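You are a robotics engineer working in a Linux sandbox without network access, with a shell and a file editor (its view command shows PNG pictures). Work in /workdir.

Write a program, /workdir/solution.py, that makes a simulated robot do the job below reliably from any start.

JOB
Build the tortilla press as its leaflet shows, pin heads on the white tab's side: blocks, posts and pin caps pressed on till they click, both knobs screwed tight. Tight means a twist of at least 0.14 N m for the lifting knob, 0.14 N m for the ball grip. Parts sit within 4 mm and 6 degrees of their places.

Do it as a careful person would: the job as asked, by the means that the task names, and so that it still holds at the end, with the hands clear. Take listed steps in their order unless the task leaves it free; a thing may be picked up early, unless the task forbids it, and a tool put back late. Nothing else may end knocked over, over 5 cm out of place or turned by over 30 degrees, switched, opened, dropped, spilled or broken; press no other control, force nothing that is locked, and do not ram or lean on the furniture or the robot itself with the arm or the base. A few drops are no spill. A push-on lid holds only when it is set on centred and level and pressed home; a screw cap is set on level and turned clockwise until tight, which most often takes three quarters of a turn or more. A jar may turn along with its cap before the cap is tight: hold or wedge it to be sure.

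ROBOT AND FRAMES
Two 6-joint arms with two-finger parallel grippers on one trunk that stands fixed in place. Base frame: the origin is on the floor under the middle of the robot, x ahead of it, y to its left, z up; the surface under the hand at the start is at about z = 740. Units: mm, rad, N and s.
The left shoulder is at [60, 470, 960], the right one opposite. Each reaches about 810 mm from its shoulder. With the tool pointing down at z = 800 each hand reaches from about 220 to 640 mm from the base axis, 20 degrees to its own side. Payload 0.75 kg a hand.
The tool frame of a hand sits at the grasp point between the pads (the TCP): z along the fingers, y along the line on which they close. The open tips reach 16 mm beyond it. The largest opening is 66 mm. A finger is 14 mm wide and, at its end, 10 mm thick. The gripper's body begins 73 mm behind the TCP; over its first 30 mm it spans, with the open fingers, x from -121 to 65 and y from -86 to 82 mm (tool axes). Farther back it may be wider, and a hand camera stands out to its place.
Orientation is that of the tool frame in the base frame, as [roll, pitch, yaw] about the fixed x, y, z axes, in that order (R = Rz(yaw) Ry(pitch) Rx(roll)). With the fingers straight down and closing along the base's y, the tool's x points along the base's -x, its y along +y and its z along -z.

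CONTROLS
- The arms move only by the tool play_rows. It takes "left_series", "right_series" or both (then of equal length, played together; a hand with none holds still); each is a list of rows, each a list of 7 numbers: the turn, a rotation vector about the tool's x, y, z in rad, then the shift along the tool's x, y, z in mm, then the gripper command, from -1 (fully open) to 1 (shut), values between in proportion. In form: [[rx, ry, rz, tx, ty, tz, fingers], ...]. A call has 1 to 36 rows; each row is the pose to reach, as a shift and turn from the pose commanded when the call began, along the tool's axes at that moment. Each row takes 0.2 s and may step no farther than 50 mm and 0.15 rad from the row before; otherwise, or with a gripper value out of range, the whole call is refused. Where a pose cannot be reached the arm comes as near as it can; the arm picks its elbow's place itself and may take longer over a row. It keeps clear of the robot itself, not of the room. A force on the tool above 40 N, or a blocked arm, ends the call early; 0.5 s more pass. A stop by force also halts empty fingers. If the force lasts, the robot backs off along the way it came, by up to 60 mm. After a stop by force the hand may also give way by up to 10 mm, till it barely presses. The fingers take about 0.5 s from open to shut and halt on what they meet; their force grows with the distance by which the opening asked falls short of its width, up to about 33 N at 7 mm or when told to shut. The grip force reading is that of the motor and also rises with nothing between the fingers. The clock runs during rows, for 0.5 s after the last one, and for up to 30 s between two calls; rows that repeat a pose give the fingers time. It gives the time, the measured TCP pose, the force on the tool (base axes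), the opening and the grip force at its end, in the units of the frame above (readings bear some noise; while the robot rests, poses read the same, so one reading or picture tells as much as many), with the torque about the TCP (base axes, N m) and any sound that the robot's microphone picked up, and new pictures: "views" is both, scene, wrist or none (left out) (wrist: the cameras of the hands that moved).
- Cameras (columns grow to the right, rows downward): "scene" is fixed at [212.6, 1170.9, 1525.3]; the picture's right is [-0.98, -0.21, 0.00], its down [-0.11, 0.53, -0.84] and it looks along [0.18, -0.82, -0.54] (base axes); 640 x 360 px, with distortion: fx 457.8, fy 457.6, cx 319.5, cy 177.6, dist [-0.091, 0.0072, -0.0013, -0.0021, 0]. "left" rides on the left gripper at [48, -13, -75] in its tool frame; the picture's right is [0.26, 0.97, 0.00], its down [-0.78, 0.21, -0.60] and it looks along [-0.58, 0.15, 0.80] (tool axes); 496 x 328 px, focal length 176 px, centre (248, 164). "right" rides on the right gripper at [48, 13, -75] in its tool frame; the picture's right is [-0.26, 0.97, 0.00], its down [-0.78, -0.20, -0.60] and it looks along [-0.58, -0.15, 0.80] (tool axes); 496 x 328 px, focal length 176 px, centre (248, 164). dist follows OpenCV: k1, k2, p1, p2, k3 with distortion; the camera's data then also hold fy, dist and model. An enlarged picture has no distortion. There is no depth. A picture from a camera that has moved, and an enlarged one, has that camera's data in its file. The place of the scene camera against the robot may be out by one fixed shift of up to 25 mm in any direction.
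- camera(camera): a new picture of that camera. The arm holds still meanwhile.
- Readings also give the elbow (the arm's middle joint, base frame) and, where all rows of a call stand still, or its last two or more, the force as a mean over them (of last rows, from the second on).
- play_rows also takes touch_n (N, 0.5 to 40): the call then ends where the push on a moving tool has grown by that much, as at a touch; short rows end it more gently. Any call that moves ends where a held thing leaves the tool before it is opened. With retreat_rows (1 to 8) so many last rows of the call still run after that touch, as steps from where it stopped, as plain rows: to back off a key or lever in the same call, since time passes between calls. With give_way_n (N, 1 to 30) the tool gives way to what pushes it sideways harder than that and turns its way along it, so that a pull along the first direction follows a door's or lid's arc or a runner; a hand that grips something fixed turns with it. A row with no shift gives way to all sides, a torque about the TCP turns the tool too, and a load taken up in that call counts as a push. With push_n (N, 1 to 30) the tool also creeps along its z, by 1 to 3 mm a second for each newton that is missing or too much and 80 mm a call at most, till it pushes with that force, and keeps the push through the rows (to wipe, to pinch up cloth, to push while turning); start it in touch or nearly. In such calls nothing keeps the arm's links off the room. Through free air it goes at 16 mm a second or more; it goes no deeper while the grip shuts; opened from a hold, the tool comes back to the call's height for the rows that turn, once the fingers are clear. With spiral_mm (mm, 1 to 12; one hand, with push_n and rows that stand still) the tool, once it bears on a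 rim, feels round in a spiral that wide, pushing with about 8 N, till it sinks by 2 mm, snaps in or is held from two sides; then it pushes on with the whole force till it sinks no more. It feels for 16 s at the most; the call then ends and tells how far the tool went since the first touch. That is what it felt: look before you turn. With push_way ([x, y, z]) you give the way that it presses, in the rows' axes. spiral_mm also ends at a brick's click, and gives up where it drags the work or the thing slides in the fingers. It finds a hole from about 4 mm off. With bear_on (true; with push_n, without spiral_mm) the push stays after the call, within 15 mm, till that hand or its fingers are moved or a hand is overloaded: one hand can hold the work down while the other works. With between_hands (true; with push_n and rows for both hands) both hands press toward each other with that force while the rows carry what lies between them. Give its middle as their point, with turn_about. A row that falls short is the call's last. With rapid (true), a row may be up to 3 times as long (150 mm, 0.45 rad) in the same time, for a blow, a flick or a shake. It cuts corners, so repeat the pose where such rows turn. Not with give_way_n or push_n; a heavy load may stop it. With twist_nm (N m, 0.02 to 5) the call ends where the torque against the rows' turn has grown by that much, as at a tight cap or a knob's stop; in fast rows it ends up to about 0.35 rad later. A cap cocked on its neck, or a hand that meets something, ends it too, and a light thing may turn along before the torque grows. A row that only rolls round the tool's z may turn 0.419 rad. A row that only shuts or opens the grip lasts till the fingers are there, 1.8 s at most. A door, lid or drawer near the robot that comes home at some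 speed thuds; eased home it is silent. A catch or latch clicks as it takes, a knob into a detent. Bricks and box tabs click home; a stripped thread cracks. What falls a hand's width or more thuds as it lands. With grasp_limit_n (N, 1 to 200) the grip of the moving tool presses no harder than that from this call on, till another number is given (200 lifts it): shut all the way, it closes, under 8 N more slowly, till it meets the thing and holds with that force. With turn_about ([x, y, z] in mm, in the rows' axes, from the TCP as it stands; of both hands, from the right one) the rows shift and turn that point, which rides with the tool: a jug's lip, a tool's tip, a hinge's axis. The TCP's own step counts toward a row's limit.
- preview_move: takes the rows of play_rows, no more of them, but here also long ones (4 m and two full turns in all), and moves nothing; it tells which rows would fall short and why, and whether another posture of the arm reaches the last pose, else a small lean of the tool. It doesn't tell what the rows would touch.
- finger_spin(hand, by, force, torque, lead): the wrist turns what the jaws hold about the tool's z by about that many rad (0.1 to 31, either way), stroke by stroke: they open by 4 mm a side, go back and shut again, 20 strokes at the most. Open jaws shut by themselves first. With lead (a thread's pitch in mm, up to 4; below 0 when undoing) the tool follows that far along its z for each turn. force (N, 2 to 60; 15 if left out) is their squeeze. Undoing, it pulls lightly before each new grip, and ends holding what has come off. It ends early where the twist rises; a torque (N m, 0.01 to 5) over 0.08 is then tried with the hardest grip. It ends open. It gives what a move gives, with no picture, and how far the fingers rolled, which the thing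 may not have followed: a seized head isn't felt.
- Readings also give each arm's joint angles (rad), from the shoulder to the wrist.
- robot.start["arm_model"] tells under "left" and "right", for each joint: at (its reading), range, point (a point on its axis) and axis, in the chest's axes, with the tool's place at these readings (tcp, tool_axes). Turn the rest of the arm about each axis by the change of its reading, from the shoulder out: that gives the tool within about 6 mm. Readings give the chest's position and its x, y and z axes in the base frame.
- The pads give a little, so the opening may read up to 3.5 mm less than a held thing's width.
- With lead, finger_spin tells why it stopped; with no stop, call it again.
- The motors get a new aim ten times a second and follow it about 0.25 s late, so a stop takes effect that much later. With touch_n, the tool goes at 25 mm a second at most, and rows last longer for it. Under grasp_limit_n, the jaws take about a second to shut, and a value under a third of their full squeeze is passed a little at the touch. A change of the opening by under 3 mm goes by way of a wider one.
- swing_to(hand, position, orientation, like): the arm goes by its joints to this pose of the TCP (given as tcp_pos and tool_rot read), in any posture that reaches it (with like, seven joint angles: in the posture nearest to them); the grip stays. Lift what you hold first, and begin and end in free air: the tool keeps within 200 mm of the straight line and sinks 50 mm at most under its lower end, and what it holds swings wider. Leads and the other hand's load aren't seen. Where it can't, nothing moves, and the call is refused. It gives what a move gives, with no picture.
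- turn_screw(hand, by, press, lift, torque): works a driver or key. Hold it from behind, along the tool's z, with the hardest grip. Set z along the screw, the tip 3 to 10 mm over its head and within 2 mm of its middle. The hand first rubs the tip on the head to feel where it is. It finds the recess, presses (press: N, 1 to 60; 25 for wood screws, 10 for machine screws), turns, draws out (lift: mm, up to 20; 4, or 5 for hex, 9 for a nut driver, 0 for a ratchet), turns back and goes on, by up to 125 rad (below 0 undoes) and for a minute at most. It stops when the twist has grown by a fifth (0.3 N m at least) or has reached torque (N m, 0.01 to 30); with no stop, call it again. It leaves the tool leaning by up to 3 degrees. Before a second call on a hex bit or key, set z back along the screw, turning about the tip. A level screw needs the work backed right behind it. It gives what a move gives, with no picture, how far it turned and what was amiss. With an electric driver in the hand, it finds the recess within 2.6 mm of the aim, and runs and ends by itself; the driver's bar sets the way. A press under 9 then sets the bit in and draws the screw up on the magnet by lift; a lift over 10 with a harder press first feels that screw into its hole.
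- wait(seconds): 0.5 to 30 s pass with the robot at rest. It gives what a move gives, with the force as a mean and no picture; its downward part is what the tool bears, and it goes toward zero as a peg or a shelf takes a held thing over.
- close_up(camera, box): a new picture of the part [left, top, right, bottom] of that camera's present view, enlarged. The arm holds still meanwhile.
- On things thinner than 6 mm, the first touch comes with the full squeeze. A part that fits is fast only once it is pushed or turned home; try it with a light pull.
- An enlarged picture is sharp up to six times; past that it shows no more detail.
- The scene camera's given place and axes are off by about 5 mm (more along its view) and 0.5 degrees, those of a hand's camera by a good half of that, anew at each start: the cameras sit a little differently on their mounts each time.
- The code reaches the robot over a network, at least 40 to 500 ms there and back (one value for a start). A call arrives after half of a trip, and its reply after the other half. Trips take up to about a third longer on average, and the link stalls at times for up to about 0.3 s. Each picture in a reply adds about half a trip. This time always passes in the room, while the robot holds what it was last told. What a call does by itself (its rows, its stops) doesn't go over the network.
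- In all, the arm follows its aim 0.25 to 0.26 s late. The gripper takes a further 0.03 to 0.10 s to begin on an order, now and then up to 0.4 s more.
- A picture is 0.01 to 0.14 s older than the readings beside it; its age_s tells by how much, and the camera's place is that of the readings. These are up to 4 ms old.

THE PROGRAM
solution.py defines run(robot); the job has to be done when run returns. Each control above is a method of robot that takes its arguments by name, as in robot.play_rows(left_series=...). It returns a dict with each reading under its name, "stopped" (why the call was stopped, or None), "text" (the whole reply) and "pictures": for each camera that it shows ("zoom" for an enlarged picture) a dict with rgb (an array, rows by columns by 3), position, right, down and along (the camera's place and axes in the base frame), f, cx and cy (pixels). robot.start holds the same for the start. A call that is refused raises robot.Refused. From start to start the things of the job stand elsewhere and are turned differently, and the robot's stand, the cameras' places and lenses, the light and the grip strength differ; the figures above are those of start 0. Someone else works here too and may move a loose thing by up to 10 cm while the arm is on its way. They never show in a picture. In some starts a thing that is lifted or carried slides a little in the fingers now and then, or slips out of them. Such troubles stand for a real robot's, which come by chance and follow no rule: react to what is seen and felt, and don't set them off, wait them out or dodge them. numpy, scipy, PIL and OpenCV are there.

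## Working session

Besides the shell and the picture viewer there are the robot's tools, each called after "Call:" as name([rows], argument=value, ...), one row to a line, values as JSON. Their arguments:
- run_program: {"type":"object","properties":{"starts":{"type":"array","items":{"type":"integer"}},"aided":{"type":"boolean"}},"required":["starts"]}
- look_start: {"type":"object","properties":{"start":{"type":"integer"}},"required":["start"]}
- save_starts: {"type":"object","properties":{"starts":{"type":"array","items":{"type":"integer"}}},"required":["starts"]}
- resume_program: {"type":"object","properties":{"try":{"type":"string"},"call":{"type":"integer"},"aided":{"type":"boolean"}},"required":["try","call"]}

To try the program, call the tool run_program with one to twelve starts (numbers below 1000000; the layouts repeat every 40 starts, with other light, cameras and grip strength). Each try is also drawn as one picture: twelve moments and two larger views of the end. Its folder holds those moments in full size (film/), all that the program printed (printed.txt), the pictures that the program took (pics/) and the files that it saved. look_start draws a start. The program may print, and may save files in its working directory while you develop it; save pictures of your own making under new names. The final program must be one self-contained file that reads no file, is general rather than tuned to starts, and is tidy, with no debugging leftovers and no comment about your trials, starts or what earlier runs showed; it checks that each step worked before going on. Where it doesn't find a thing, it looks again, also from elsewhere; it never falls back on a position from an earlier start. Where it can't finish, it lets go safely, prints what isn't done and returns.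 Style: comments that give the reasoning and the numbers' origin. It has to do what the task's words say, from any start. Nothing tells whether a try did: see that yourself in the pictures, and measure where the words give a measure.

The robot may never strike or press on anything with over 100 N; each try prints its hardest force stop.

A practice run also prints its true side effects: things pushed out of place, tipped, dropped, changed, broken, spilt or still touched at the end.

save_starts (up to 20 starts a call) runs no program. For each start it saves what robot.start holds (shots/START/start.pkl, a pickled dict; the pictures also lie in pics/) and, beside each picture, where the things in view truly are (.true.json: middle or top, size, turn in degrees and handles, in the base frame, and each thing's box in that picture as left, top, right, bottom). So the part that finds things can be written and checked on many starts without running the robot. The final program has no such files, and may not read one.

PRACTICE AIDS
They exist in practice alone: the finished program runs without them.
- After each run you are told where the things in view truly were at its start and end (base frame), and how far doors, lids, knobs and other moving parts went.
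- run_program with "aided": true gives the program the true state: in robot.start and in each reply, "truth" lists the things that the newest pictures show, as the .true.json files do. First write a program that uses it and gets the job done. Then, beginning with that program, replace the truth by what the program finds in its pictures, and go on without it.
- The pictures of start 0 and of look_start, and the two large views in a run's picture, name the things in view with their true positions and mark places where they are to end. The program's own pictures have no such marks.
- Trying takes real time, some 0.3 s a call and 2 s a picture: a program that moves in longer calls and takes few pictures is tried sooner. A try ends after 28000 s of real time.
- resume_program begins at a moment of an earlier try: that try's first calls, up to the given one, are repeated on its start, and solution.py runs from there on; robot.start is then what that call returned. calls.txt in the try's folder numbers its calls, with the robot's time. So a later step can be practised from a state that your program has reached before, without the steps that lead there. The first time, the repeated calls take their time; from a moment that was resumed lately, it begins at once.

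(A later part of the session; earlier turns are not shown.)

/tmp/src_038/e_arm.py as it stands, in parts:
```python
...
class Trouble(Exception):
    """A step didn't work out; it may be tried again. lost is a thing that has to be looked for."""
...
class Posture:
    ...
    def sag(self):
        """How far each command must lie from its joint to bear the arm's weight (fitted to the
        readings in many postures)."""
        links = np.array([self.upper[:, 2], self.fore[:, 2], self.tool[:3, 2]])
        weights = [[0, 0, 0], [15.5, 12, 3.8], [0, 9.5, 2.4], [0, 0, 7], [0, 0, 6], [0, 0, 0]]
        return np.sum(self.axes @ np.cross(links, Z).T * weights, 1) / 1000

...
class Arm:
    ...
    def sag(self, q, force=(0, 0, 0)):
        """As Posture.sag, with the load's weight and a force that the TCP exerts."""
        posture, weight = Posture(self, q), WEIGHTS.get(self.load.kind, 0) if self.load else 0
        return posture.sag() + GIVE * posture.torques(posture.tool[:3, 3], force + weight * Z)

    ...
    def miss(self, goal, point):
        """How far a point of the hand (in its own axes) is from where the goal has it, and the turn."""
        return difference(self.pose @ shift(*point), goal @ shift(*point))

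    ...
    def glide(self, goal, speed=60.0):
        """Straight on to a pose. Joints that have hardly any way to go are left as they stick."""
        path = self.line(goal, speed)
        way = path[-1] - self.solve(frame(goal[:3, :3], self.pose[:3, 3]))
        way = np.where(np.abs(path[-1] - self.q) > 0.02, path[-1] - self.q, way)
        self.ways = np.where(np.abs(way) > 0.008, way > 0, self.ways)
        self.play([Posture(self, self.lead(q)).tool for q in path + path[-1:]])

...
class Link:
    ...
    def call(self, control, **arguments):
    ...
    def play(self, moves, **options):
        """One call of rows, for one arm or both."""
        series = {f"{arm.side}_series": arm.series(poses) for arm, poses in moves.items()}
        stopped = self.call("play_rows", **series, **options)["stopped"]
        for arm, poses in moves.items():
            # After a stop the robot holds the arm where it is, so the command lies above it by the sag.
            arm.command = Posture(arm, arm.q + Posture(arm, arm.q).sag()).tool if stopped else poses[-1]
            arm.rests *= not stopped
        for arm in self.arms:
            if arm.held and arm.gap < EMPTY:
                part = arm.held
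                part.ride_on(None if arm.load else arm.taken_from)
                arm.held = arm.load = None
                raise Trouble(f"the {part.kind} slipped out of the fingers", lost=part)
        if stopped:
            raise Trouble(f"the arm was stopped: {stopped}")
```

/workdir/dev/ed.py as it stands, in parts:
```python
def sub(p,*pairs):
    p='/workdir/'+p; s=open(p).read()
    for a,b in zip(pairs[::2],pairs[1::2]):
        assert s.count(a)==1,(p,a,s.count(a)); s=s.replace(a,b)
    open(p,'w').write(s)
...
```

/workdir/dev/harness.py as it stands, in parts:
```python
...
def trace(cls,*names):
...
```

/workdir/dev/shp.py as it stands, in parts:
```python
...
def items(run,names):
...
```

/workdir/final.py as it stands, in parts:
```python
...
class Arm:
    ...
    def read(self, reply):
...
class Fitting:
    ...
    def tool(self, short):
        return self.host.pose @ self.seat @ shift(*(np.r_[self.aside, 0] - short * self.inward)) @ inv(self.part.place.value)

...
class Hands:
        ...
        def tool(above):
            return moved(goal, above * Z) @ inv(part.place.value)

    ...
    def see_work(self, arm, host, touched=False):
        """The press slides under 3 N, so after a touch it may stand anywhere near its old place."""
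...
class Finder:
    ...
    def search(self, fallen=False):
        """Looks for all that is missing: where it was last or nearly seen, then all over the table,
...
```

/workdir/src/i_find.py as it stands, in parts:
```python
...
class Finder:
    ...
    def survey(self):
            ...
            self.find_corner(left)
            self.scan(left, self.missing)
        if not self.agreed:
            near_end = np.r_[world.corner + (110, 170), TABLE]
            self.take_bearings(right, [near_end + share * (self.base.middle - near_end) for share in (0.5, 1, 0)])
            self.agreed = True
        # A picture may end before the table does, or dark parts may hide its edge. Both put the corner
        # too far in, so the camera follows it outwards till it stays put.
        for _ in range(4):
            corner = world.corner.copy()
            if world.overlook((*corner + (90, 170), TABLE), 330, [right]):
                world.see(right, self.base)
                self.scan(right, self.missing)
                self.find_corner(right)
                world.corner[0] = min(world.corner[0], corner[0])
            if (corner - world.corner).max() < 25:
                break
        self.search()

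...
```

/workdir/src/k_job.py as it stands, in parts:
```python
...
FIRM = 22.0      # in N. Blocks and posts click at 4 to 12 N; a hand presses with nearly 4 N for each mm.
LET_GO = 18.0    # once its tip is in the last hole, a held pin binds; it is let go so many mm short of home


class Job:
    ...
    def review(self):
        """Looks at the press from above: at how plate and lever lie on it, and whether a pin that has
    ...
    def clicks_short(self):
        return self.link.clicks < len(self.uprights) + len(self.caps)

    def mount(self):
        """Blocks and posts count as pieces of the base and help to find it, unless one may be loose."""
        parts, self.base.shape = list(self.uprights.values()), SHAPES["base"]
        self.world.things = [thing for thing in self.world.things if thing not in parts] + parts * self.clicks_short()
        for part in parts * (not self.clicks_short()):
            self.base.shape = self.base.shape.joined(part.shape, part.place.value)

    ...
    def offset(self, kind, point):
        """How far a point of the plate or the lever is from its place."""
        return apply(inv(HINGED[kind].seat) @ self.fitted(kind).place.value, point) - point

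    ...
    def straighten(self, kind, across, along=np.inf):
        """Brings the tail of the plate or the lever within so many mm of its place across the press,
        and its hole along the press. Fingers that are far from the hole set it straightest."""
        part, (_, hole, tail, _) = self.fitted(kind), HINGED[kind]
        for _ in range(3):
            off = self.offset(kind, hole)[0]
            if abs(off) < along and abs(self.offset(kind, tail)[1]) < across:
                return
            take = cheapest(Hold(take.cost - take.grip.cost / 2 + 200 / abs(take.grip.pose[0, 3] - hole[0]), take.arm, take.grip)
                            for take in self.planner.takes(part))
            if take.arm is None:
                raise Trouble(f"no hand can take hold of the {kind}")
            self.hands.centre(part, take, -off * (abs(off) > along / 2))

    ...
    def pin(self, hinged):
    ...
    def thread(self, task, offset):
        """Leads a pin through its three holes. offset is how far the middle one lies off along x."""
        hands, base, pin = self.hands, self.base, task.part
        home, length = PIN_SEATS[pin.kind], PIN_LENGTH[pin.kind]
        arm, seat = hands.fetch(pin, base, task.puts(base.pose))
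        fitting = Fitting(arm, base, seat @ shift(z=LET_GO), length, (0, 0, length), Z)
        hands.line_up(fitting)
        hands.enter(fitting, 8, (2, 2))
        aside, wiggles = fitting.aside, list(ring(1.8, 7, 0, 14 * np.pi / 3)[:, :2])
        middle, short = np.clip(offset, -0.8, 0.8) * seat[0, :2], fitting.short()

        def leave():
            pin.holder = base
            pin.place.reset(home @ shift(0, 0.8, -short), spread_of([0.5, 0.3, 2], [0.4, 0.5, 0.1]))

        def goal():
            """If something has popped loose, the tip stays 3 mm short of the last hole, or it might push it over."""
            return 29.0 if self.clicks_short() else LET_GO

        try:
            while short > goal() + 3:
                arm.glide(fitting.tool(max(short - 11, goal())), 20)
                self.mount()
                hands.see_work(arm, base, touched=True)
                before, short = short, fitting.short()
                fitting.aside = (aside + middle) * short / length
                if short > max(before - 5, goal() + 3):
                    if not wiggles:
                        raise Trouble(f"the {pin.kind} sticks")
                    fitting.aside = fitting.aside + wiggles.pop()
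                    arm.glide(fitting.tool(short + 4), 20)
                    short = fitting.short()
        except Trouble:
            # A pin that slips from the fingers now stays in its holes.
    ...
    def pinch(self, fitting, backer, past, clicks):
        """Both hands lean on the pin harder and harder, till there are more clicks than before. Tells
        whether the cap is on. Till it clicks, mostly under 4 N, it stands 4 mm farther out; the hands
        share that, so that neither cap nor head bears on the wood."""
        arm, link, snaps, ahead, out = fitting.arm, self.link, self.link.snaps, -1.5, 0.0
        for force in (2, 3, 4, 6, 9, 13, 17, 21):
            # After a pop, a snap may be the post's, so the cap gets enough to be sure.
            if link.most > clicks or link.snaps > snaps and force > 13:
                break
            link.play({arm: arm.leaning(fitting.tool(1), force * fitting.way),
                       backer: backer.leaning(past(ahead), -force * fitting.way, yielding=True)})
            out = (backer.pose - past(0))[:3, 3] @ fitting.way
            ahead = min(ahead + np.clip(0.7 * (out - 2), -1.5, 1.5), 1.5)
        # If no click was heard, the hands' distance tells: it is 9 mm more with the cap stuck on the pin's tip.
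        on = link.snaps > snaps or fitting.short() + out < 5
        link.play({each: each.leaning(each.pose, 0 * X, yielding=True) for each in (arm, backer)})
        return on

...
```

```bash
cd /workdir; cat > dev/caps.py <<'E'
import sys,re,glob
for run in sorted(glob.glob('runs/03[6-9]_start*')+glob.glob('runs/04*_start*')):
    if len(sys.argv)>1 and sys.argv[1] not in run: continue
    L=open(run+'/trace.txt').read().splitlines()
    on=False; out=[]
    for l in L:
        if '#### step' in l:
            if out: print(run[5:], ' '.join(out)[:260])
            out=[]
            on = 'step cap' in l
            continue
        if not on: continue
        if 'heard' in l and 'pop' in l: out.append('POP')
        if 'heard' in l and 'snap' in l: out.append('SNAP')
        if 'TROUBLE' in l: out.append('TR')
        if ' pinch ' in l: out.append('P')
        m=re.search(r'(glide|both).*miss \[([^\]]*)\]',l)
        if m:
            v=[float(x) for x in m.group(2).split()]
            out.append('%.1f/%.1f'%((v[0]**2+v[1]**2)**.5, v[2]))
        if 'press_again' in l: on=False
E
python3 dev/caps.py | grep ' P ' | cut -c1-190; sed -n 20,50p dev/harness.py
```

```text
036_start20 0.4/9.0 1.0/9.0 5.1/9.2 0.5/1.8 P POP SNAP 0.6/1.7 0.6/2.2
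036_start20 0.9/9.2 1.0/9.0 2.5/9.6 0.6/9.3 0.8/9.1 2.1/9.5 1.0/9.3 1.0/9.2 0.5/9.4 1.2/2.3 P 1.3/1.5 SNAP 1.0/0.0 1.1/0.3
036_start21 0.9/3.5 P SNAP 0.9/-0.1 0.4/-0.2
036_start21 0.4/6.3 0.6/6.2 0.7/9.6 0.2/1.6 P SNAP 0.2/-0.5 0.4/-0.7
036_start22 0.6/2.5 P SNAP 0.5/-0.4 0.2/-0.4
036_start22 0.8/1.6 P SNAP 0.5/-1.0 0.5/-0.9
036_start23 0.9/1.3 P 0.5/0.6 SNAP 0.5/0.4 1.2/0.5 POP
036_start23 0.4/2.6 P SNAP 0.4/0.5 0.3/0.1
036_start24 0.4/2.4 P SNAP 1.0/-0.5 0.9/-0.4
036_start24 2.5/4.8 2.5/4.4 2.4/9.2 1.2/5.0 2.4/3.6 P 3.5/2.6 3.1/2.6 4.7/2.3 4.9/2.2 5.9/1.7 6.7/1.0 TR 5.6/14.7
036_start24 0.6/1.9 P SNAP 0.1/-1.0 3.0/-2.2
036_start25 0.9/3.2 P 0.8/-3.1 SNAP 0.2/-3.1 0.3/-2.7
036_start25 0.8/1.8 P 1.9/-1.6 2.0/-1.7 SNAP 1.6/-2.3 1.5/-2.2
036_start27 0.4/5.1 0.8/1.0 P 1.4/0.8 POP SNAP 2.5/1.0 2.1/1.3
036_start27 1.2/7.0 2.0/6.8 4.5/9.8 0.6/0.7 P 1.6/0.3 SNAP 1.6/1.1 2.2/1.4
036_start28 2.2/6.4 3.5/6.1 2.8/10.0 2.5/6.5 3.3/6.2 1.6/10.2 0.7/1.8 P 0.9/0.5 SNAP 1.2/-0.6 1.2/-0.6
036_start28 1.6/6.3 1.8/5.4 2.5/9.2 1.2/2.2 P 0.9/-1.0 SNAP 0.8/-0.9 0.8/-0.3
036_start29 0.6/1.1 P SNAP 0.1/-0.7 0.8/-0.7
036_start29 0.1/2.5 P 0.9/0.1 1.0/0.0 1.2/0.0 1.0/-0.4 SNAP 2.5/-1.8 3.2/-1.8
038_start41 0.7/1.0 P POP SNAP 1.4/0.5 1.7/0.8
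038_start41 0.4/7.2 0.5/6.9 2.5/10.3 0.8/7.4 0.9/7.3 0.6/10.5 0.6/1.0 P 0.6/-0.6 SNAP 0.6/-0.5 1.6/-0.4
038_start44 0.7/2.4 P 0.4/-0.9 SNAP 0.8/-0.8 2.3/-0.5
038_start44 1.2/2.2 P 1.9/-1.5 1.9/-1.7 SNAP 1.6/-2.0 1.6/-2.0
038_start46 0.4/1.2 P 0.6/0.7 POP SNAP 0.9/0.6 POP 2.1/1.3
038_start46 0.5/6.2 0.9/6.6 1.8/10.1 0.3/1.9 P SNAP 0.1/-0.6 0.3/-0.8
038_start48 0.6/1.3 P SNAP 0.8/0.7 0.9/0.8
038_start48 2.9/4.5 3.6/4.2 P 4.0/2.9 4.1/3.2 4.5/3.5 4.9/4.3 POP 6.4/4.0 7.5/4.6 8.9/4.6 TR 8.9/15.9
038_start48 0.8/1.5 P 2.2/-2.3 1.9/-2.6 SNAP 1.7/-3.2 1.7/-3.4
038_start49 1.5/1.6 P SNAP 2.0/0.5 1.3/0.8
038_start49 1.3/2.2 P 2.8/0.1 SNAP 2.1/-0.5 1.8/-0.2
038_start50 0.4/8.7 0.9/8.6 2.0/9.0 1.1/2.2 P POP SNAP 0.4/0.9 POP 1.0/2.3 0.6/1.2 1.7/0.8 1.8/0.4 2.8/0.6 3.2/3.5
038_start50 0.3/7.1 1.1/6.9 2.4/13.3 0.6/7.1 1.1/6.9 0.8/13.1 1.1/6.9 0.7/6.8 0.2/10.5 0.4/1.0 P 0.2/0.1 SNAP 0.3/-0.5 0.7/0.1
038_start55 1.1/1.6 P 0.9/-0.8 SNAP 0.9/-1.0 1.4/-1.0
038_start55 0.3/1.9 P 0.7/-0.7 SNAP 0.9/-0.8 1.7/-0.1
038_start65 1.7/3.8 1.8/11.2 1.4/3.6 P 1.4/-1.4 SNAP 1.0/-1.6 0.7/-1.3
038_start66 1.4/2.3 P POP SNAP 1.8/0.6 2.2/0.8 POP
038_start66 1.6/6.1 2.5/5.8 1.7/10.5 0.6/1.0 P 0.6/0.3 SNAP 0.6/-0.1 1.2/0.4
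039_start105 1.1/3.4 P SNAP 0.9/-0.9 1.3/-1.1
039_start105 0.8/2.1 P 2.0/-0.4 2.6/-1.3 SNAP 2.2/-1.8 1.8/-1.8
039_start138 0.5/2.0 P 0.1/-0.6 SNAP 0.5/-0.5 1.3/-0.3
039_start138 3.3/8.0 3.4/7.8 2.6/7.9 2.7/7.5 2.4/7.6 1.4/8.7 1.1/1.7 P 1.4/-0.0 SNAP 1.1/-0.5 1.6/-1.0
039_start40 0.7/1.7 P SNAP 0.9/0.5 0.9/0.5
039_start40 0.9/2.2 P SNAP 1.1/-0.1 1.6/-0.2
039_start42 0.6/1.0 P SNAP 1.0/-0.3 POP 0.9/0.4
039_start42 0.6/8.4 0.6/8.4 0.6/8.8 0.9/8.2 0.9/8.1 0.8/8.3 0.4/8.2 0.1/8.2 2.0/9.0 0.4/8.2 0.5/8.1 0.5/9.9 1.2/6.1 1.0/2.5 P 1.6/0.5 SNAP 0.8/-0.3 0.6/-0.8
039_start43 1.2/1.3 P SNAP 0.8/0.5 2.0/0.9
039_start43 0.8/7.5 0.8/7.4 1.3/10.3 0.8/1.0 P 0.9/0.0 SNAP 0.9/-0.2 1.4/-0.1
039_start45 0.7/1.6 P 0.8/0.6 SNAP 0.5/0.7 POP 1.2/2.2
039_start45 0.4/2.3 P SNAP 0.3/0.7 1.4/0.1
039_start51 1.2/1.8 P 1.2/-0.2 SNAP 0.8/0.8 2.2/1.3
039_start51 1.4/2.7 P SNAP 0.8/-1.7 0.3/-2.0
039_start53 0.7/1.4 P 0.7/0.5 POP SNAP 0.9/1.3 0.9/1.6
039_start53 0.2/0.7 P SNAP 0.6/-0.4 1.7/-0.6
039_start59 0.4/1.6 P 1.2/1.8 POP SNAP 0.8/1.2 0.9/0.3
039_start59 1.4/7.5 1.2/7.3 1.1/10.5 0.8/1.2 P SNAP 0.4/-0.0 0.1/0.6
039_start87 0.8/1.7 P 0.5/1.0 POP SNAP 0.5/2.1 0.3/3.3
039_start87 0.5/0.8 P SNAP 1.2/0.9 1.3/0.9
039_start92 1.5/5.8 1.6/5.7 2.5/9.7 1.4/1.2 P SNAP 1.0/-0.5 0.9/-0.2
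                key=t['name'],tuple(t['centre']); old=S.truth.get(key)
                if S.world and t['name'] in NAMES and NAMES[t['name']] not in held and (old is None and any(k[0]==key[0] for k in S.truth) or old and old['tilt']!=t['tilt']):
                    log('   truth',NAMES[t['name']],t['centre'],t['yaw'],t['tilt'],t['foot_top_z'])
                S.truth[key]=t
    def __getattr__(s,name):
        f=getattr(s.r,name)
        def call(**k):
            S.n+=1; r=f(**k); s.take(r)
            extra=[l for l in r['text'].split('\n') if l and not l.startswith(('left_','right_','clock','chest','truth','left joints allow','right joints allow'))] if 'clock' in r else []
            if extra or name not in('play_rows','close_up'): log('  >',name,{a:b for a,b in k.items() if 'series' not in a},' | '.join(extra)[:400])
            return r
        return call
def overlay(pic,shape,poses,blockers):
    im=pic.rgb.copy()
    for pose,col in zip(poses,[(255,0,255),(0,255,0)]):
        o=P.Outline(pic,shape,pose,blockers,spacing=4 if col[0]==0 else 9,most=1500)
        for (u,v) in o.pixels: cv2.circle(im,(int(u*16),int(v*16)),10,col,-1,cv2.LINE_AA,4)
    return im
def kind_of(shape): return next((k for k,v in P.SHAPES.items() if v is shape),None) or next((t.kind for t in S.world.things if t.shape is shape),'fingers')
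def trace_fits():
    enl=P.Arm.enlarge
    def enl2(self,*a,**k):
        p=enl(self,*a,**k); p.n=S.n; p.tint=self.tint; p.side=self.side; return p
    P.Arm.enlarge=enl2
    init=P.Fit.__init__
    def init2(self,pictures,shape,guess,spread,blockers=(),*a,**k):
        init(self,pictures,shape,guess,spread,blockers,*a,**k); self.args=(pictures,shape,guess,spread,blockers); S.last=self; S.made.append(self)
    P.Fit.__init__=init2
    def report(f,found,what):
        pics,shape,guess,spread,bl=f.args; kind=what.kind if what else 'fingers'; d=P.own_difference(guess,f.pose)
        log(f'fit {kind} {found} sup {f.support:.2f} sur {f.surprise:.1f} det {f.details:.2f} n {f.count} d {d[:3].round(1)} {(d[3:]/P.DEG).round(1)} sd {np.sqrt(np.diag(f.spread))[:3]} {(np.sqrt(np.diag(f.spread))[3:]/P.DEG).round(1)}')
```

```bash
cd /workdir; cp -r src /tmp/src_039; cat > /tmp/e1.py <<'E'
import sys; sys.path.insert(0,'dev')
from ed import *
sub('src/e_arm.py',
'''        stopped = self.call("play_rows", **series, **options)["stopped"]
        for arm, poses in moves.items():
            # After a stop the robot holds the arm where it is, so the command lies above it by the sag.
            arm.command = Posture(arm, arm.q + Posture(arm, arm.q).sag()).tool if stopped else poses[-1]
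            arm.rests *= not stopped
''','''        reply = self.call("play_rows", **series, **options)
        stopped, fell_short = reply["stopped"], "out of reach" in reply["text"]
        for arm, poses in moves.items():
            # After a stop the robot holds the arm where it is, so the command lies above it by the sag.
            # After a row that fell short, only the forces tell how far the command has got.
            held = Posture(arm, arm.q + Posture(arm, arm.q).sag()).tool
            arm.command = held if stopped else arm.felt_command if fell_short else poses[-1]
            arm.rests *= not (stopped or fell_short)
''',
'''            raise Trouble(f"the arm was stopped: {stopped}")
''','''            raise Trouble(f"the arm was stopped: {stopped}")
        if fell_short:
            raise Trouble("a hand can't get to where it was sent")
''')
sub('src/k_job.py',
'''        for _ in range(3):
            off = self.offset(kind, hole)[0]
''','''        for _ in range(4):
            # Only a view of both ends tells how it lies lengthwise: one end alone might be lower instead.
            if np.isfinite(along):
                self.review()
            off = self.offset(kind, hole)[0]
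''',
'''        def goal():
            """If something has popped loose, the tip stays 3 mm short of the last hole, or it might push it over."""
            return 29.0 if self.clicks_short() else LET_GO

        try:
            while short > goal() + 3:
                arm.glide(fitting.tool(max(short - 11, goal())), 20)
                self.mount()
                hands.see_work(arm, base, touched=True)
                before, short = short, fitting.short()
                fitting.aside = (aside + middle) * short / length
                if short > max(before - 5, goal() + 3):
                    if not wiggles:
                        raise Trouble(f"the {pin.kind} sticks")
                    fitting.aside = fitting.aside + wiggles.pop()
                    arm.glide(fitting.tool(short + 4), 20)
                    short = fitting.short()
''','''        def step():
            """A tip that misses a hole pops the far post off, and 12 mm farther on it would push it over."""
            ahead = min(short - mouth for mouth in (length - 17, LAST_MOUTH) if short > mouth - 5)
            return np.clip(ahead - 1, 4.5, 12)

        try:
            while short > LET_GO + 3:
                if self.clicks_short():
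                    raise Trouble(f"the {pin.kind} has popped a block or post loose on its way in")
                aim = max(aim - step(), LET_GO - 3)
                arm.glide(fitting.tool(aim), 20)
                self.mount()
                hands.see_work(arm, base, touched=True)
                short = fitting.short()
                fitting.aside = (aside + middle) * short / length
                if short > max(aim + 5.5, LET_GO + 3):
                    if not wiggles:
                        raise Trouble(f"the {pin.kind} sticks")
                    fitting.aside = fitting.aside + wiggles.pop()
                    arm.glide(fitting.tool(short + 4), 20)
                    aim = short = fitting.short()
''',
'''        middle, short = np.clip(offset, -0.8, 0.8) * seat[0, :2], fitting.short()
''','''        middle = np.clip(offset, -0.8, 0.8) * seat[0, :2]
        aim = short = fitting.short()
''',
'''LET_GO = 18.0    # once its tip is in the last hole, a held pin binds; it is let go so many mm short of home
''','''LAST_MOUTH = 26  # a pin's tip comes to the last hole so many mm short of home
LET_GO = 18.0    # from there on a held pin binds, so it is let go this far short
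''',
'''            if link.most > clicks or link.snaps > snaps and force > 13:
                break
''','''            if link.most > clicks or link.snaps > snaps and force > 13:
                break
            # On the pin it stays within 3 mm of the holes' axis; on the tip's rim it slips off.
            if link.snaps == snaps and np.linalg.norm(fitting.miss()[:2]) > 3.2:
                break
''',
'''        on = link.snaps > snaps or fitting.short() + out < 5
''','''        on = link.snaps > snaps or force > 6 and fitting.short() + out < 5 and np.linalg.norm(fitting.miss()[:2]) < 4
''')
E
python3 /tmp/e1.py; cat dev/build.py; sed -n 50,140p dev/harness.py; cat src/i_find.py
```

```text
"""python3 dev/build.py final|dev : writes solution.py"""
import sys; sys.path.insert(0,'/workdir/dev')
import load
DRIVER='''import sys; sys.path.insert(0,'/workdir/dev')
from harness import *
import prog
def run(robot):
    trace_all()
    try: prog.run(Proxy(robot))
    except BaseException: log(traceback.format_exc()); raise
    finally: finish()
'''
final=open('/workdir/dev/header.txt').read()+load.source()
open('/workdir/final.py','w').write(final)
open('/workdir/solution.py','w').write(final if sys.argv[1]=='final' else DRIVER)
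        log(f'fit {kind} {found} sup {f.support:.2f} sur {f.surprise:.1f} det {f.details:.2f} n {f.count} d {d[:3].round(1)} {(d[3:]/P.DEG).round(1)} sd {np.sqrt(np.diag(f.spread))[:3]} {(np.sqrt(np.diag(f.spread))[3:]/P.DEG).round(1)}')
        os.makedirs('ov',exist_ok=True)
        for p in pics: cv2.imwrite(f'ov/{p.n:04d}_{kind.replace(" ","")}.jpg',overlay(p,shape,[guess,f.pose],bl)[...,::-1])
        S.fits.append(dict(kind=kind,pics=[(p.n,p.tint,p.side) for p in pics],guess=guess,pose=f.pose,spread=spread,found=found,support=f.support,gap=[a.gap for a in S.world.arms if a.side==pics[0].side][0],bl=[(kind_of(s),T) for s,T in bl[:1]]+[(kind_of(s),T) for s,T in bl[1:] if kind_of(s)!='fingers']))
    for name in ('see','find_fingers','best_of'):
        def wrap(f,name):
            def g(self,*a,**k):
                S.last=None; S.made=[]; r=f(self,*a,**k); what=a[1] if len(a)>1 else None
                if S.made: S.last=max(S.made,key=lambda x:x.merit)
                if name=='best_of': report(r[1],f'best {r[0]}/{len(a[4])}',what)
                elif S.last: report(S.last,'ok' if r else 'FAIL',what)
                return r
            return g
        setattr(P.World,name,wrap(getattr(P.World,name),name))
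def short(x):
    if isinstance(x,P.Arm): return x.side
    if isinstance(x,P.Thing): return f'{x.kind}{x.place.slot.start//6}'
    if isinstance(x,np.ndarray) and x.shape==(4,4): return f'{x[:3,3].round(1)}z{x[:3,2].round(2)}'
    if isinstance(x,(float,np.floating)): return f'{x:.2f}'
    if isinstance(x,(list,tuple)): return '('+' '.join(short(v) for v in x[:4])+')'
    if isinstance(x,(int,str,bool,np.bool_,np.ndarray)) or x is None: return str(x)
    return type(x).__name__
def trace(cls,*names):
    for name in names:
        if not hasattr(cls,name): continue
        def wrap(f,name):
            def g(self,*a,**k):
                log(name,short(self) if isinstance(self,P.Arm) else '',*map(short,a),*[f'{x}={short(y)}' for x,y in k.items()]); S.depth+=1
                try: r=f(self,*a,**k)
                except Exception as e: log('!!',repr(e)[:200],'' if isinstance(e,P.Trouble) else traceback.format_exc(limit=-3)); raise
                finally: S.depth-=1
                if r is not None and r is not True: log(' =',short(r))
                return r
            return g
        setattr(cls,name,wrap(getattr(cls,name),name))
def trace_close_in():
    f=P.Arm.close_in; m=P.Arm.miss
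    def miss(self,*a):
        r=m(self,*a); S.misses.append(r); return r
    def g(self,goal,*a,**k):
        S.misses=[]; r=f(self,goal,*a,**k)
        log('close_in',self.side,short(goal),r,' '.join(f'{np.linalg.norm(np.cross(x[:3],a[0])):.1f}/{x[:3]@a[0]:.1f}/{np.linalg.norm(x[3:])/P.DEG:.1f}' for x in S.misses),S.misses[-1][:3].round(1) if S.misses else '','trim',(self.trims[self.ways,range(6)]*1000).round(0),'F',self.force); return r
    S.misses=[]; P.Arm.miss=miss; P.Arm.close_in=g
NAMES={'press base':'base','hinge block':'block','lever post':'post','pressing disc':'disc','top plate':'plate','press lever':'lever','long pin':'long pin','short pin':'short pin','pin cap':'cap','lifting knob':'knob','ball grip':'ball','pin rest':'rest'}
def true_pose(t):
    kind=NAMES[t['name']]; s=P.SHAPES[kind]; R=P.rot(t['yaw']*P.DEG*P.Z); c=np.array(t['centre'],float)
    if t['tilt']>45: R=R@P.rot(np.pi/2*P.X)
    lo=np.min([p.low for p in s.pieces],0); hi=np.max([p.high for p in s.pieces],0)
    T=P.frame(R,c-R@((lo+hi)/2))
    if t['tilt']<3 and t['foot_top_z'][0]<742: T[2,3]=742 if kind=='base' else 740
    return kind,T
def cheat(J,start):
    """things from the saved truth of this start"""
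    import json
    d={}; w,F=J.world,J.finder
    for c in ('scene','left','right'):
        for t in json.load(open(f'/workdir/shots/{start}/pics/000_{c}.true.json'))['things']: d[t['name'],tuple(t['centre'])]=t
    d.update(S.truth)
    for t in d.values():
        if t['name'] in NAMES and NAMES[t['name']] in P.KIT:
            kind,T=true_pose(t); thing=next(x for x in F.missing if x.kind==kind); F.missing.remove(thing); w.things.append(thing)
            thing.place.reset(T,P.carried(P.spread_of([2,2,.4],[.2,.2,2]),P.frame(T[:3,:3])))
    w.things+=F.riders; F.riders=[]; assert not F.missing,[x.kind for x in F.missing]
def start_no(): return int(os.getcwd().rsplit('start',1)[1].split('_')[0])
def finish():
    pickle.dump(S.fits,open('fits.pkl','wb')); pickle.dump(getattr(S,'moves',[]),open('moves.pkl','wb')); print('calls',S.n,'clock',S.clock,'real',round(time.time()-S.t0),'cpu',round(time.process_time()))
def checkpoint(obj,name=''):
    w=S.world; r=w.link.robot; rep=w.link.reply; w.link.robot=None; w.link.reply=None
    pickle.dump(obj,open(f'ck_{S.n}.pkl','wb')); w.link.robot=r; w.link.reply=rep; log('== checkpoint',S.n,name)
def restore(robot,run,n):
    obj=pickle.load(open(f'/workdir/runs/{run}/ck_{n}.pkl','rb')); w=S.world=getattr(obj,'world',obj)
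    w.link.robot=Proxy(robot); w.link.reply=robot.start; S.n=n; return obj
def snap(arm,name,points=None,margin=30):
    p=arm.shoot(points,margin); os.makedirs('ov',exist_ok=True); cv2.imwrite(f'ov/{S.n:04d}_{name}.jpg',p.rgb[...,::-1]); return p
def truth(*kinds):
    return [(NAMES[t['name']],t['centre'],t['yaw'],t['tilt'],t['foot_top_z'],{k:v for k,v in t.items() if k not in('name','centre','yaw','tilt','foot_top_z','size','box')}) for t in S.now if NAMES.get(t['name']) in kinds]
def state(arm):
    c=arm.angles(arm.command); f=arm.angles(arm.felt_command); r=arm.link.reply
    return f"F {arm.force.round(1)} inst {r[arm.side+'_wrist_force']} T {r[arm.side+'_torque']} cmd-q-sag {((c-arm.q-P.Posture(arm,arm.q).sag())*1000).round(0)} felt-cmd {((f-c)*1000).round(0)} gap {arm.gap}"
def off(f):
    return f'miss {f.miss().round(1)} turn {(P.own_difference(f.host.pose@f.seat,f.part.pose)[3:]/P.DEG).round(1)}'
def lies(part):
    h=P.HINGED.get(part.kind) or P.Hinged(P.DISC_SEAT,0*P.X,-89*P.Y,0)
    def f(T): return f'hole {(P.apply(P.inv(h.seat)@T,h.hole)-h.hole)[:2].round(1)} tail {(P.apply(P.inv(h.seat)@T,h.tail)-h.tail)[:2].round(1)}'
    t={NAMES[x['name']]:true_pose(x)[1] for x in S.now if NAMES.get(x['name']) in (part.kind,'base')}
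    return f(part.place.value)+(' TRUE '+f(P.inv(t['base'])@t[part.kind]) if len(t)==2 else '')
def trace_all():
    trace_fits(); trace_close_in(); trace(P.World,'travel','overlook'); trace(P.Hands,'grasp','let_go','set_down','enter','line_up','lay_down','centre','move_aside','reach','screw','withdraw'); trace(P.Job,'thread','push_home','gap_at_head','find_pin','pinch','slide_press','straighten','recover','look_again','review','press_again')
    trace(P.Finder,'search','lose'); trace(P.Planner,'stroke','slide')
    S.moves=[]; play=P.Arm.play
    def play2(self,poses,**k):
# ----------------------------------------------------------------------------------------------
# Finding things anywhere on the table
# ----------------------------------------------------------------------------------------------
# The kit, from large to small: what is found hides its colours from the search for the next.
KIT = ["base", "plate", "disc", "rest", "lever", "post", "post", "block", "block", "ball", "knob"]
# The rest has a groove for each pin and a hollow for each cap.
ON_REST = [("long pin", (-51, -33, 18)), ("short pin", (-17, -33, 18)), ("cap", (17, -7.5, 17)), ("cap", (51, -7.5, 17))]
# Where the cameras are aimed, from the table's corner. A picture shows a band of about 250 x 600 mm.
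STATIONS = [(100, 140), (320, 140), (320, 360), (320, 630), (100, 630), (135, 360)]


class Ground:
    """The colours that a camera sees, drawn as a map of the table's plane with 1 mm to a cell.
    Beyond it lie the floor and the neighbouring kit."""
    SIZE = (532, 788)

    def __init__(self, arm, pictures):
        self.eye, self.corner = arm.eye[:3, 3], arm.corner.copy()
        cells = np.stack(np.mgrid[:self.SIZE[0], :self.SIZE[1]], -1) + self.corner
        seen = apply(inv(arm.eye), np.dstack([cells, np.full(self.SIZE, TABLE)]))
        self.open, self.looks = np.zeros(self.SIZE, bool), {look: np.zeros(self.SIZE, np.float32) for look in LOOKS}
        for picture in pictures:
            pixels = picture.project(seen)
            inside = picture.inside(pixels) & (seen[..., 2] > 0)
            self.open |= inside
            for look, image in self.looks.items():
                image[inside] = picture.sample(picture.looks(look), pixels)[inside]
        # The fingers are grown by 4 mm, since their shape is only known well near the tips.
        coarse = apply(arm.mount.value, seen[::4, ::4].reshape(-1, 3))
        hidden = Shape(finger_pieces(arm.gap), margin=4).hides(coarse, arm.mount.value[:3, 3])
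        self.open &= ~np.kron(hidden.reshape(seen[::4, ::4].shape[:2]), np.ones((4, 4), bool))

    def shadows(self, shape, pose):
        """The outline of each piece on the map (as column, row) and its colour, the lowest first."""
        found = []
        for piece in shape.pieces:
            corners = apply(pose, piece.corners)
            flat = self.eye + (corners - self.eye) * (self.eye[2] - TABLE) / (self.eye[2] - corners[:, 2:])
            outline = cv2.convexHull(np.float32(flat[:, :2] - self.corner))[:, 0, ::-1]
            found.append((corners[:, 2].max(), outline, piece.radius, piece.colour or "steel"))
        return [entry[1:] for entry in sorted(found, key=lambda entry: entry[0])]

    def evidence(self, look, things):
        """From -1 to 1: how far each cell speaks for a new piece of that look. A part may have
        fallen onto the press, so that only takes away its own colours."""
        taken = np.uint8(~self.open)
        for thing in things:
            for outline, _, colour in self.shadows(thing.shape, thing.pose):
                if thing.root.kind != "base" or set(LOOKS[colour]) & set(LOOKS[look]) or look == "wood":
                    cv2.fillConvexPoly(taken, np.int32(outline), 1)
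        return (2 * self.looks[look] - 1) * (cv2.dilate(taken, np.ones((7, 7))) == 0)

    def stands(self, cell, lay, shape, things):
        """Where a thing stands whose middle shows at a cell: on the press's plate or deck, or on the table."""
        middle, sight = apply(lay, shape.middle), np.r_[cell + self.corner, TABLE] - self.eye
        for level in (FEET + DECK + 20, FEET + DECK, 0):
            point = self.eye + sight * (middle[2] + level - self.eye[2]) / sight[2]
            under = np.array([[*point[:2], TABLE + level - 3]])
            if not level or shape.reach < 120 and any(thing.shape.distance(apply(inv(thing.pose), under)) < 0 for thing in things
                                                      if thing.kind in ("base", "plate")):
                return point - middle

    def proposals(self, shape, lays, period, things):
        """Places where a shape covers its own colours and has others round it, the best first, each
        with the poses that suit it. The outline is tried in all turns round the thickest patches of
        its colour. The score is 1.5 at best; a part that is half hidden still gets 0.55."""
        cell = int(np.clip(shape.reach / 20, 1, 4))
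        half, slack = int((1.6 * shape.reach + 8) / cell), int((0.4 * shape.reach + 10) / cell)
        main, maps = shape.pieces[0].colour or "steel", {}
        for look in {piece.colour or "steel" for piece in shape.pieces}:
            small = cv2.resize(self.evidence(look, things), None, fx=1 / cell, fy=1 / cell, interpolation=cv2.INTER_AREA)
            maps[look] = np.pad(small, half + slack)
        heat = cv2.GaussianBlur(np.maximum(maps[main], 0), (0, 0), 0.4 * shape.reach / cell)
        heat, found = np.ascontiguousarray(heat[half + slack:-half - slack, half + slack:-half - slack]), []
        for _ in range(6):
            row, column = np.unravel_index(np.argmax(heat), heat.shape)
            if heat[row, column] < 0.04:
                break
            cv2.circle(heat, (int(column), int(row)), int(1.5 * slack), 0, -1)
            seed, size = cell * np.array([row, column]), 2 * (half + slack) + 1
            for lay in lays:
                place, tries = self.stands(seed, lay, shape, things), []
                upright = abs(lay[2, 2]) > 0.9
                for yaw in np.arange(0, period if upright else 2 * np.pi, min(10 / shape.reach, 0.3)):
                    pose = moved(turn(yaw * Z) @ lay, place)
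                    score = sum(cv2.matchTemplate(maps[look][row:row + size, column:column + size], weights, cv2.TM_CCORR)
                                for look, weights in self.template(shape, pose, seed, cell, half, main).items())
                    best = np.unravel_index(np.argmax(score), score.shape)
                    scale = 1 - (apply(pose, shape.middle)[2] - TABLE) / (self.eye[2] - TABLE)
                    tries.append((score[best], moved(pose, np.r_[scale * cell * (np.array(best) - slack), 0])))
                found += [entry for entry in tries if entry[0] > 0.55]
        places = []
        for _, pose in sorted(found, key=lambda entry: -entry[0]):
            poses = next((poses for poses in places
                          if np.linalg.norm(apply(pose, shape.middle) - apply(poses[0], shape.middle)) < shape.reach / 2), None)
            if poses is None:
                places.append([pose])
            elif all(np.linalg.norm(rotvec(inv(other) @ pose)) > (0.5 if period <= np.pi else 1.0) for other in poses):
                poses.append(pose)
        return places

    def template(self, shape, pose, seed, cell, half, main):
        """Weights by look: they add up to 1 inside the outline, and to -0.5 in a band round it."""
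        labels, looks = np.zeros((2 * half + 1,) * 2, np.uint8), [None, main]
        for outline, radius, colour in self.shadows(shape, pose):
            looks += [colour] * (colour not in looks)
            outline = np.int32(16 * ((outline - seed[::-1]) / cell + half))
            cv2.fillConvexPoly(labels, outline, looks.index(colour), shift=4)
        band = (cv2.dilate(labels, np.ones((2 * (5 // cell) + 3,) * 2)) > 0) & (labels == 0)
        weights = {look: np.float32((labels == k) / np.count_nonzero(labels)) for k, look in enumerate(looks) if k}
        weights[main] -= np.float32(band / (2 * band.sum()))
        return weights


class Finder:
    def __init__(self, world):
        self.world = world
        self.missing = [Thing(world.belief, kind, np.eye(4), np.eye(6)) for kind in KIT]
        self.riders = [Thing(world.belief, kind, shift(*place) @ ACROSS, spread_of([0.7, 0.7, 1.5], [1.5, 1, 0.1]))
                       for kind, place in ON_REST]
        for part in self.riders:
            part.holder = self.missing[KIT.index("rest")]
        self.base, self.hints = self.missing[0], {}
        # The arms that have seen their own fingers, and whether both have seen the base.
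        self.ready, self.agreed = [], False

    def survey(self):
        """The base is large and its edges are straight, so it tells each camera how it is tilted.
        That comes first; then the table's edges can be measured, and the small parts placed."""
        world, (left, right) = self.world, self.world.arms
        for y in (130, 280, -20):
            if self.base in self.missing and world.overlook((390, y, TABLE), 330, [left]):
                self.get_ready(left)
                self.find_corner(left)
                self.scan(left, [self.base])
        if self.base in self.missing:
            raise Trouble("the base can't be found")
        if right not in self.ready:
            self.find_corner(left)
            self.scan(left, self.missing)
        if not self.agreed:
            near_end = np.r_[world.corner + (110, 170), TABLE]
            self.take_bearings(right, [near_end + share * (self.base.middle - near_end) for share in (0.5, 1, 0)])
            self.agreed = True
        # A picture may end before the table does, or dark parts may hide its edge. Both put the corner
        # too far in, so the camera follows it outwards till it stays put.
        for _ in range(4):
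            corner = world.corner.copy()
            if world.overlook((*corner + (90, 170), TABLE), 330, [right]):
                world.see(right, self.base)
                self.scan(right, self.missing)
                self.find_corner(right)
                world.corner[0] = min(world.corner[0], corner[0])
            if (corner - world.corner).max() < 25:
                break
        self.search()

    def take_bearings(self, arm, targets):
        """A camera's first look at the base may be 40 mm off, where the grain and the wrong row of dowels
        give it a support of up to 0.7. So the search starts from all round, and only a full fit counts."""
        world, base = self.world, self.base
        for target in targets:
            if world.overlook(target, 330, [arm]):
                self.get_ready(arm)
                guesses = [(moved(base.pose, step), world.expect(arm, base)[2]) for step in (0 * X, *ring(25, 6)[1:])]
                _, fit = world.best_of(arm, base, base.shape, world.frame_up(arm, base), guesses)
                if fit.support > 0.76 and fit.details > 0.5 and world.see(arm, base, start=arm.eye @ fit.pose):
                    return
        raise Trouble(f"the {arm.side} camera doesn't find the base", lost=base)

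    def get_ready(self, arm):
        if arm not in self.ready:
            arm.tint = table_tint(arm.shoot().rgb)
            self.world.find_fingers(arm)
            self.ready.append(arm)

    def find_corner(self, arm):
        """The table's corner is where the quarter plane begins that holds most of the table's colour
        and least of others. The parts hide much of the table, so other colours count for less."""
        picture, cells = arm.shoot(), np.stack(np.mgrid[560:120:-3, 400:-420:-3], -1)
        seen = apply(inv(arm.eye), np.dstack([cells, np.full(cells.shape[:2], TABLE)]))
        pixels = picture.project(seen)
        votes = (picture.sample(picture.looks("table"), pixels) - 0.25) * picture.inside(pixels) * (seen[..., 2] > 0)
        votes *= picture.sample(picture.looks("black"), pixels) < 0.5
        best = np.argmax(votes.cumsum(0).cumsum(1))
        self.world.corner[:] = cells.reshape(-1, 2)[best]

    def lose(self, thing):
        """A thing is not where it was; it takes along what rides on it."""
        thing.ride_on(None)
        self.riders += [part for part in self.world.things if part.root is thing and part is not thing]
        self.world.things = [other for other in self.world.things if other.root is not thing]
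        self.missing.append(thing)
        self.hints[thing], thing.strayed = thing.middle, True

    def search(self, fallen=False):
        """Looks for all that is missing: where it was last or nearly seen, then all over the table,
        then from other sides, and at last for parts that lie askew."""
        world = self.world
        for count, (heading, step) in enumerate([(0, 0), (50, 45), (-50, -45)]):
            places = [(self.hints[thing][:2], 260, heading + more)
                      for thing in self.missing if thing in self.hints for more in (0, 90)]
            places += [(world.corner + station + (step / 2, step), 330, heading) for station in STATIONS]
            for place, distance, turned in places:
                arm = self.missing and world.overlook((*place, TABLE), distance, world.arms, turned)
                if arm:
                    self.scan(arm, self.missing, fallen or count > 0, count > 1)
        if self.missing:
            raise Trouble("can't find the " + ", ".join(thing.kind for thing in self.missing))

    def outfit(self, thing):
        """A thing's shape with all that rides on it."""
        shape = thing.shape
        for part in self.riders:
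            if part.root is thing:
                shape = shape.joined(part.shape, inv(thing.pose) @ part.pose)
        return shape

    def scan(self, arm, things, fallen=False, leaning=False):
        """Looks for some things from where the hand is."""
        pictures = [arm.enlarge(np.array([left * arm.lens.width, 0]), 0.5) for left in (0, 0.25, 0.5)] if things else []
        ground, failed = None, set()
        for thing in list(things):
            if thing.kind in failed:
                continue
            # Each find tells more of where the camera is, so the map is drawn anew.
            ground, shape = ground or Ground(arm, pictures), self.outfit(thing)
            period = 0.01 if thing.kind in ROUND else np.pi if thing.kind in UPRIGHTS else 2 * np.pi
            places = ground.proposals(shape, LAYS[thing.kind][:None if fallen else 1], period, self.world.things)
            if any(self.confirm(arm, thing, shape, poses[:6 if fallen else 3], leaning) for poses in places[:3]):
                ground = None
            else:
                failed.add(thing.kind)

    def confirm(self, arm, thing, shape, poses, leaning):
        """Takes a close look at one place, where a thing may lie in any of these poses. Colours
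        hardly tell one end from the other, so its dowels, stud or tab have to. A plain box needs
        more support, since the floor's boards and the leaflet's lines give it some."""
        # Plate and lever may lie askew on the base, so the base is told by its own edges.
        riders = [part for part in self.riders if part.root is thing]
        shape, hiding = (thing.shape, riders) if thing is self.base else (shape, [])
        world, guesses, middle = self.world, [], shift(*shape.middle)

        def put(pose, shifts):
            thing.place.reset(pose, 0 * np.eye(6))
            thing.loosen([shifts, shifts, 6 if leaning else 0.5], [10, 10, 6] if leaning else [0.3, 0.3, 5])

        for pose in poses:
            put(pose, 4)
            guesses.append((pose, world.expect(arm, thing)[2]))
        tipped = [k for k, pose in enumerate(poses) if not lies_well(thing.kind, pose)]
        k, fit = world.best_of(arm, thing, shape, arm.shoot(apply(poses[0], shape.corners), 14), guesses, hiding, tipped)
        plain, pose = thing.kind in UPRIGHTS, arm.eye @ fit.pose
        # The leaflet has pictures of the parts. It stands behind them, about 500 mm from the table's edge.
        inward = apply(pose, shape.middle)[:2] - world.corner
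        if fit.support < least_support(thing) or inward.min() < 3 or inward[0] > 510:
            return False
        self.hints[thing] = apply(pose, shape.pieces[0].middle)
        if fit.support < 0.68 if plain else fit.details < 0.35 and thing.kind not in ROUND:
            return False
        # It lies flat on what it lies on; what the picture says otherwise is an error of the arm.
        step = difference(poses[k] @ middle, pose @ middle)
        level = frame(rot(step[5] * Z) @ poses[k][:3, :3], apply(poses[k], shape.middle) + step[:3] * [1, 1, 0])
        put(level @ inv(middle), 15)
        world.things += [thing] + riders
        if not world.see(arm, thing, start=pose):
            del world.things[-1 - len(riders):]
            return False
        self.missing.remove(thing)
        self.riders = [part for part in self.riders if part not in riders]
        return True
```

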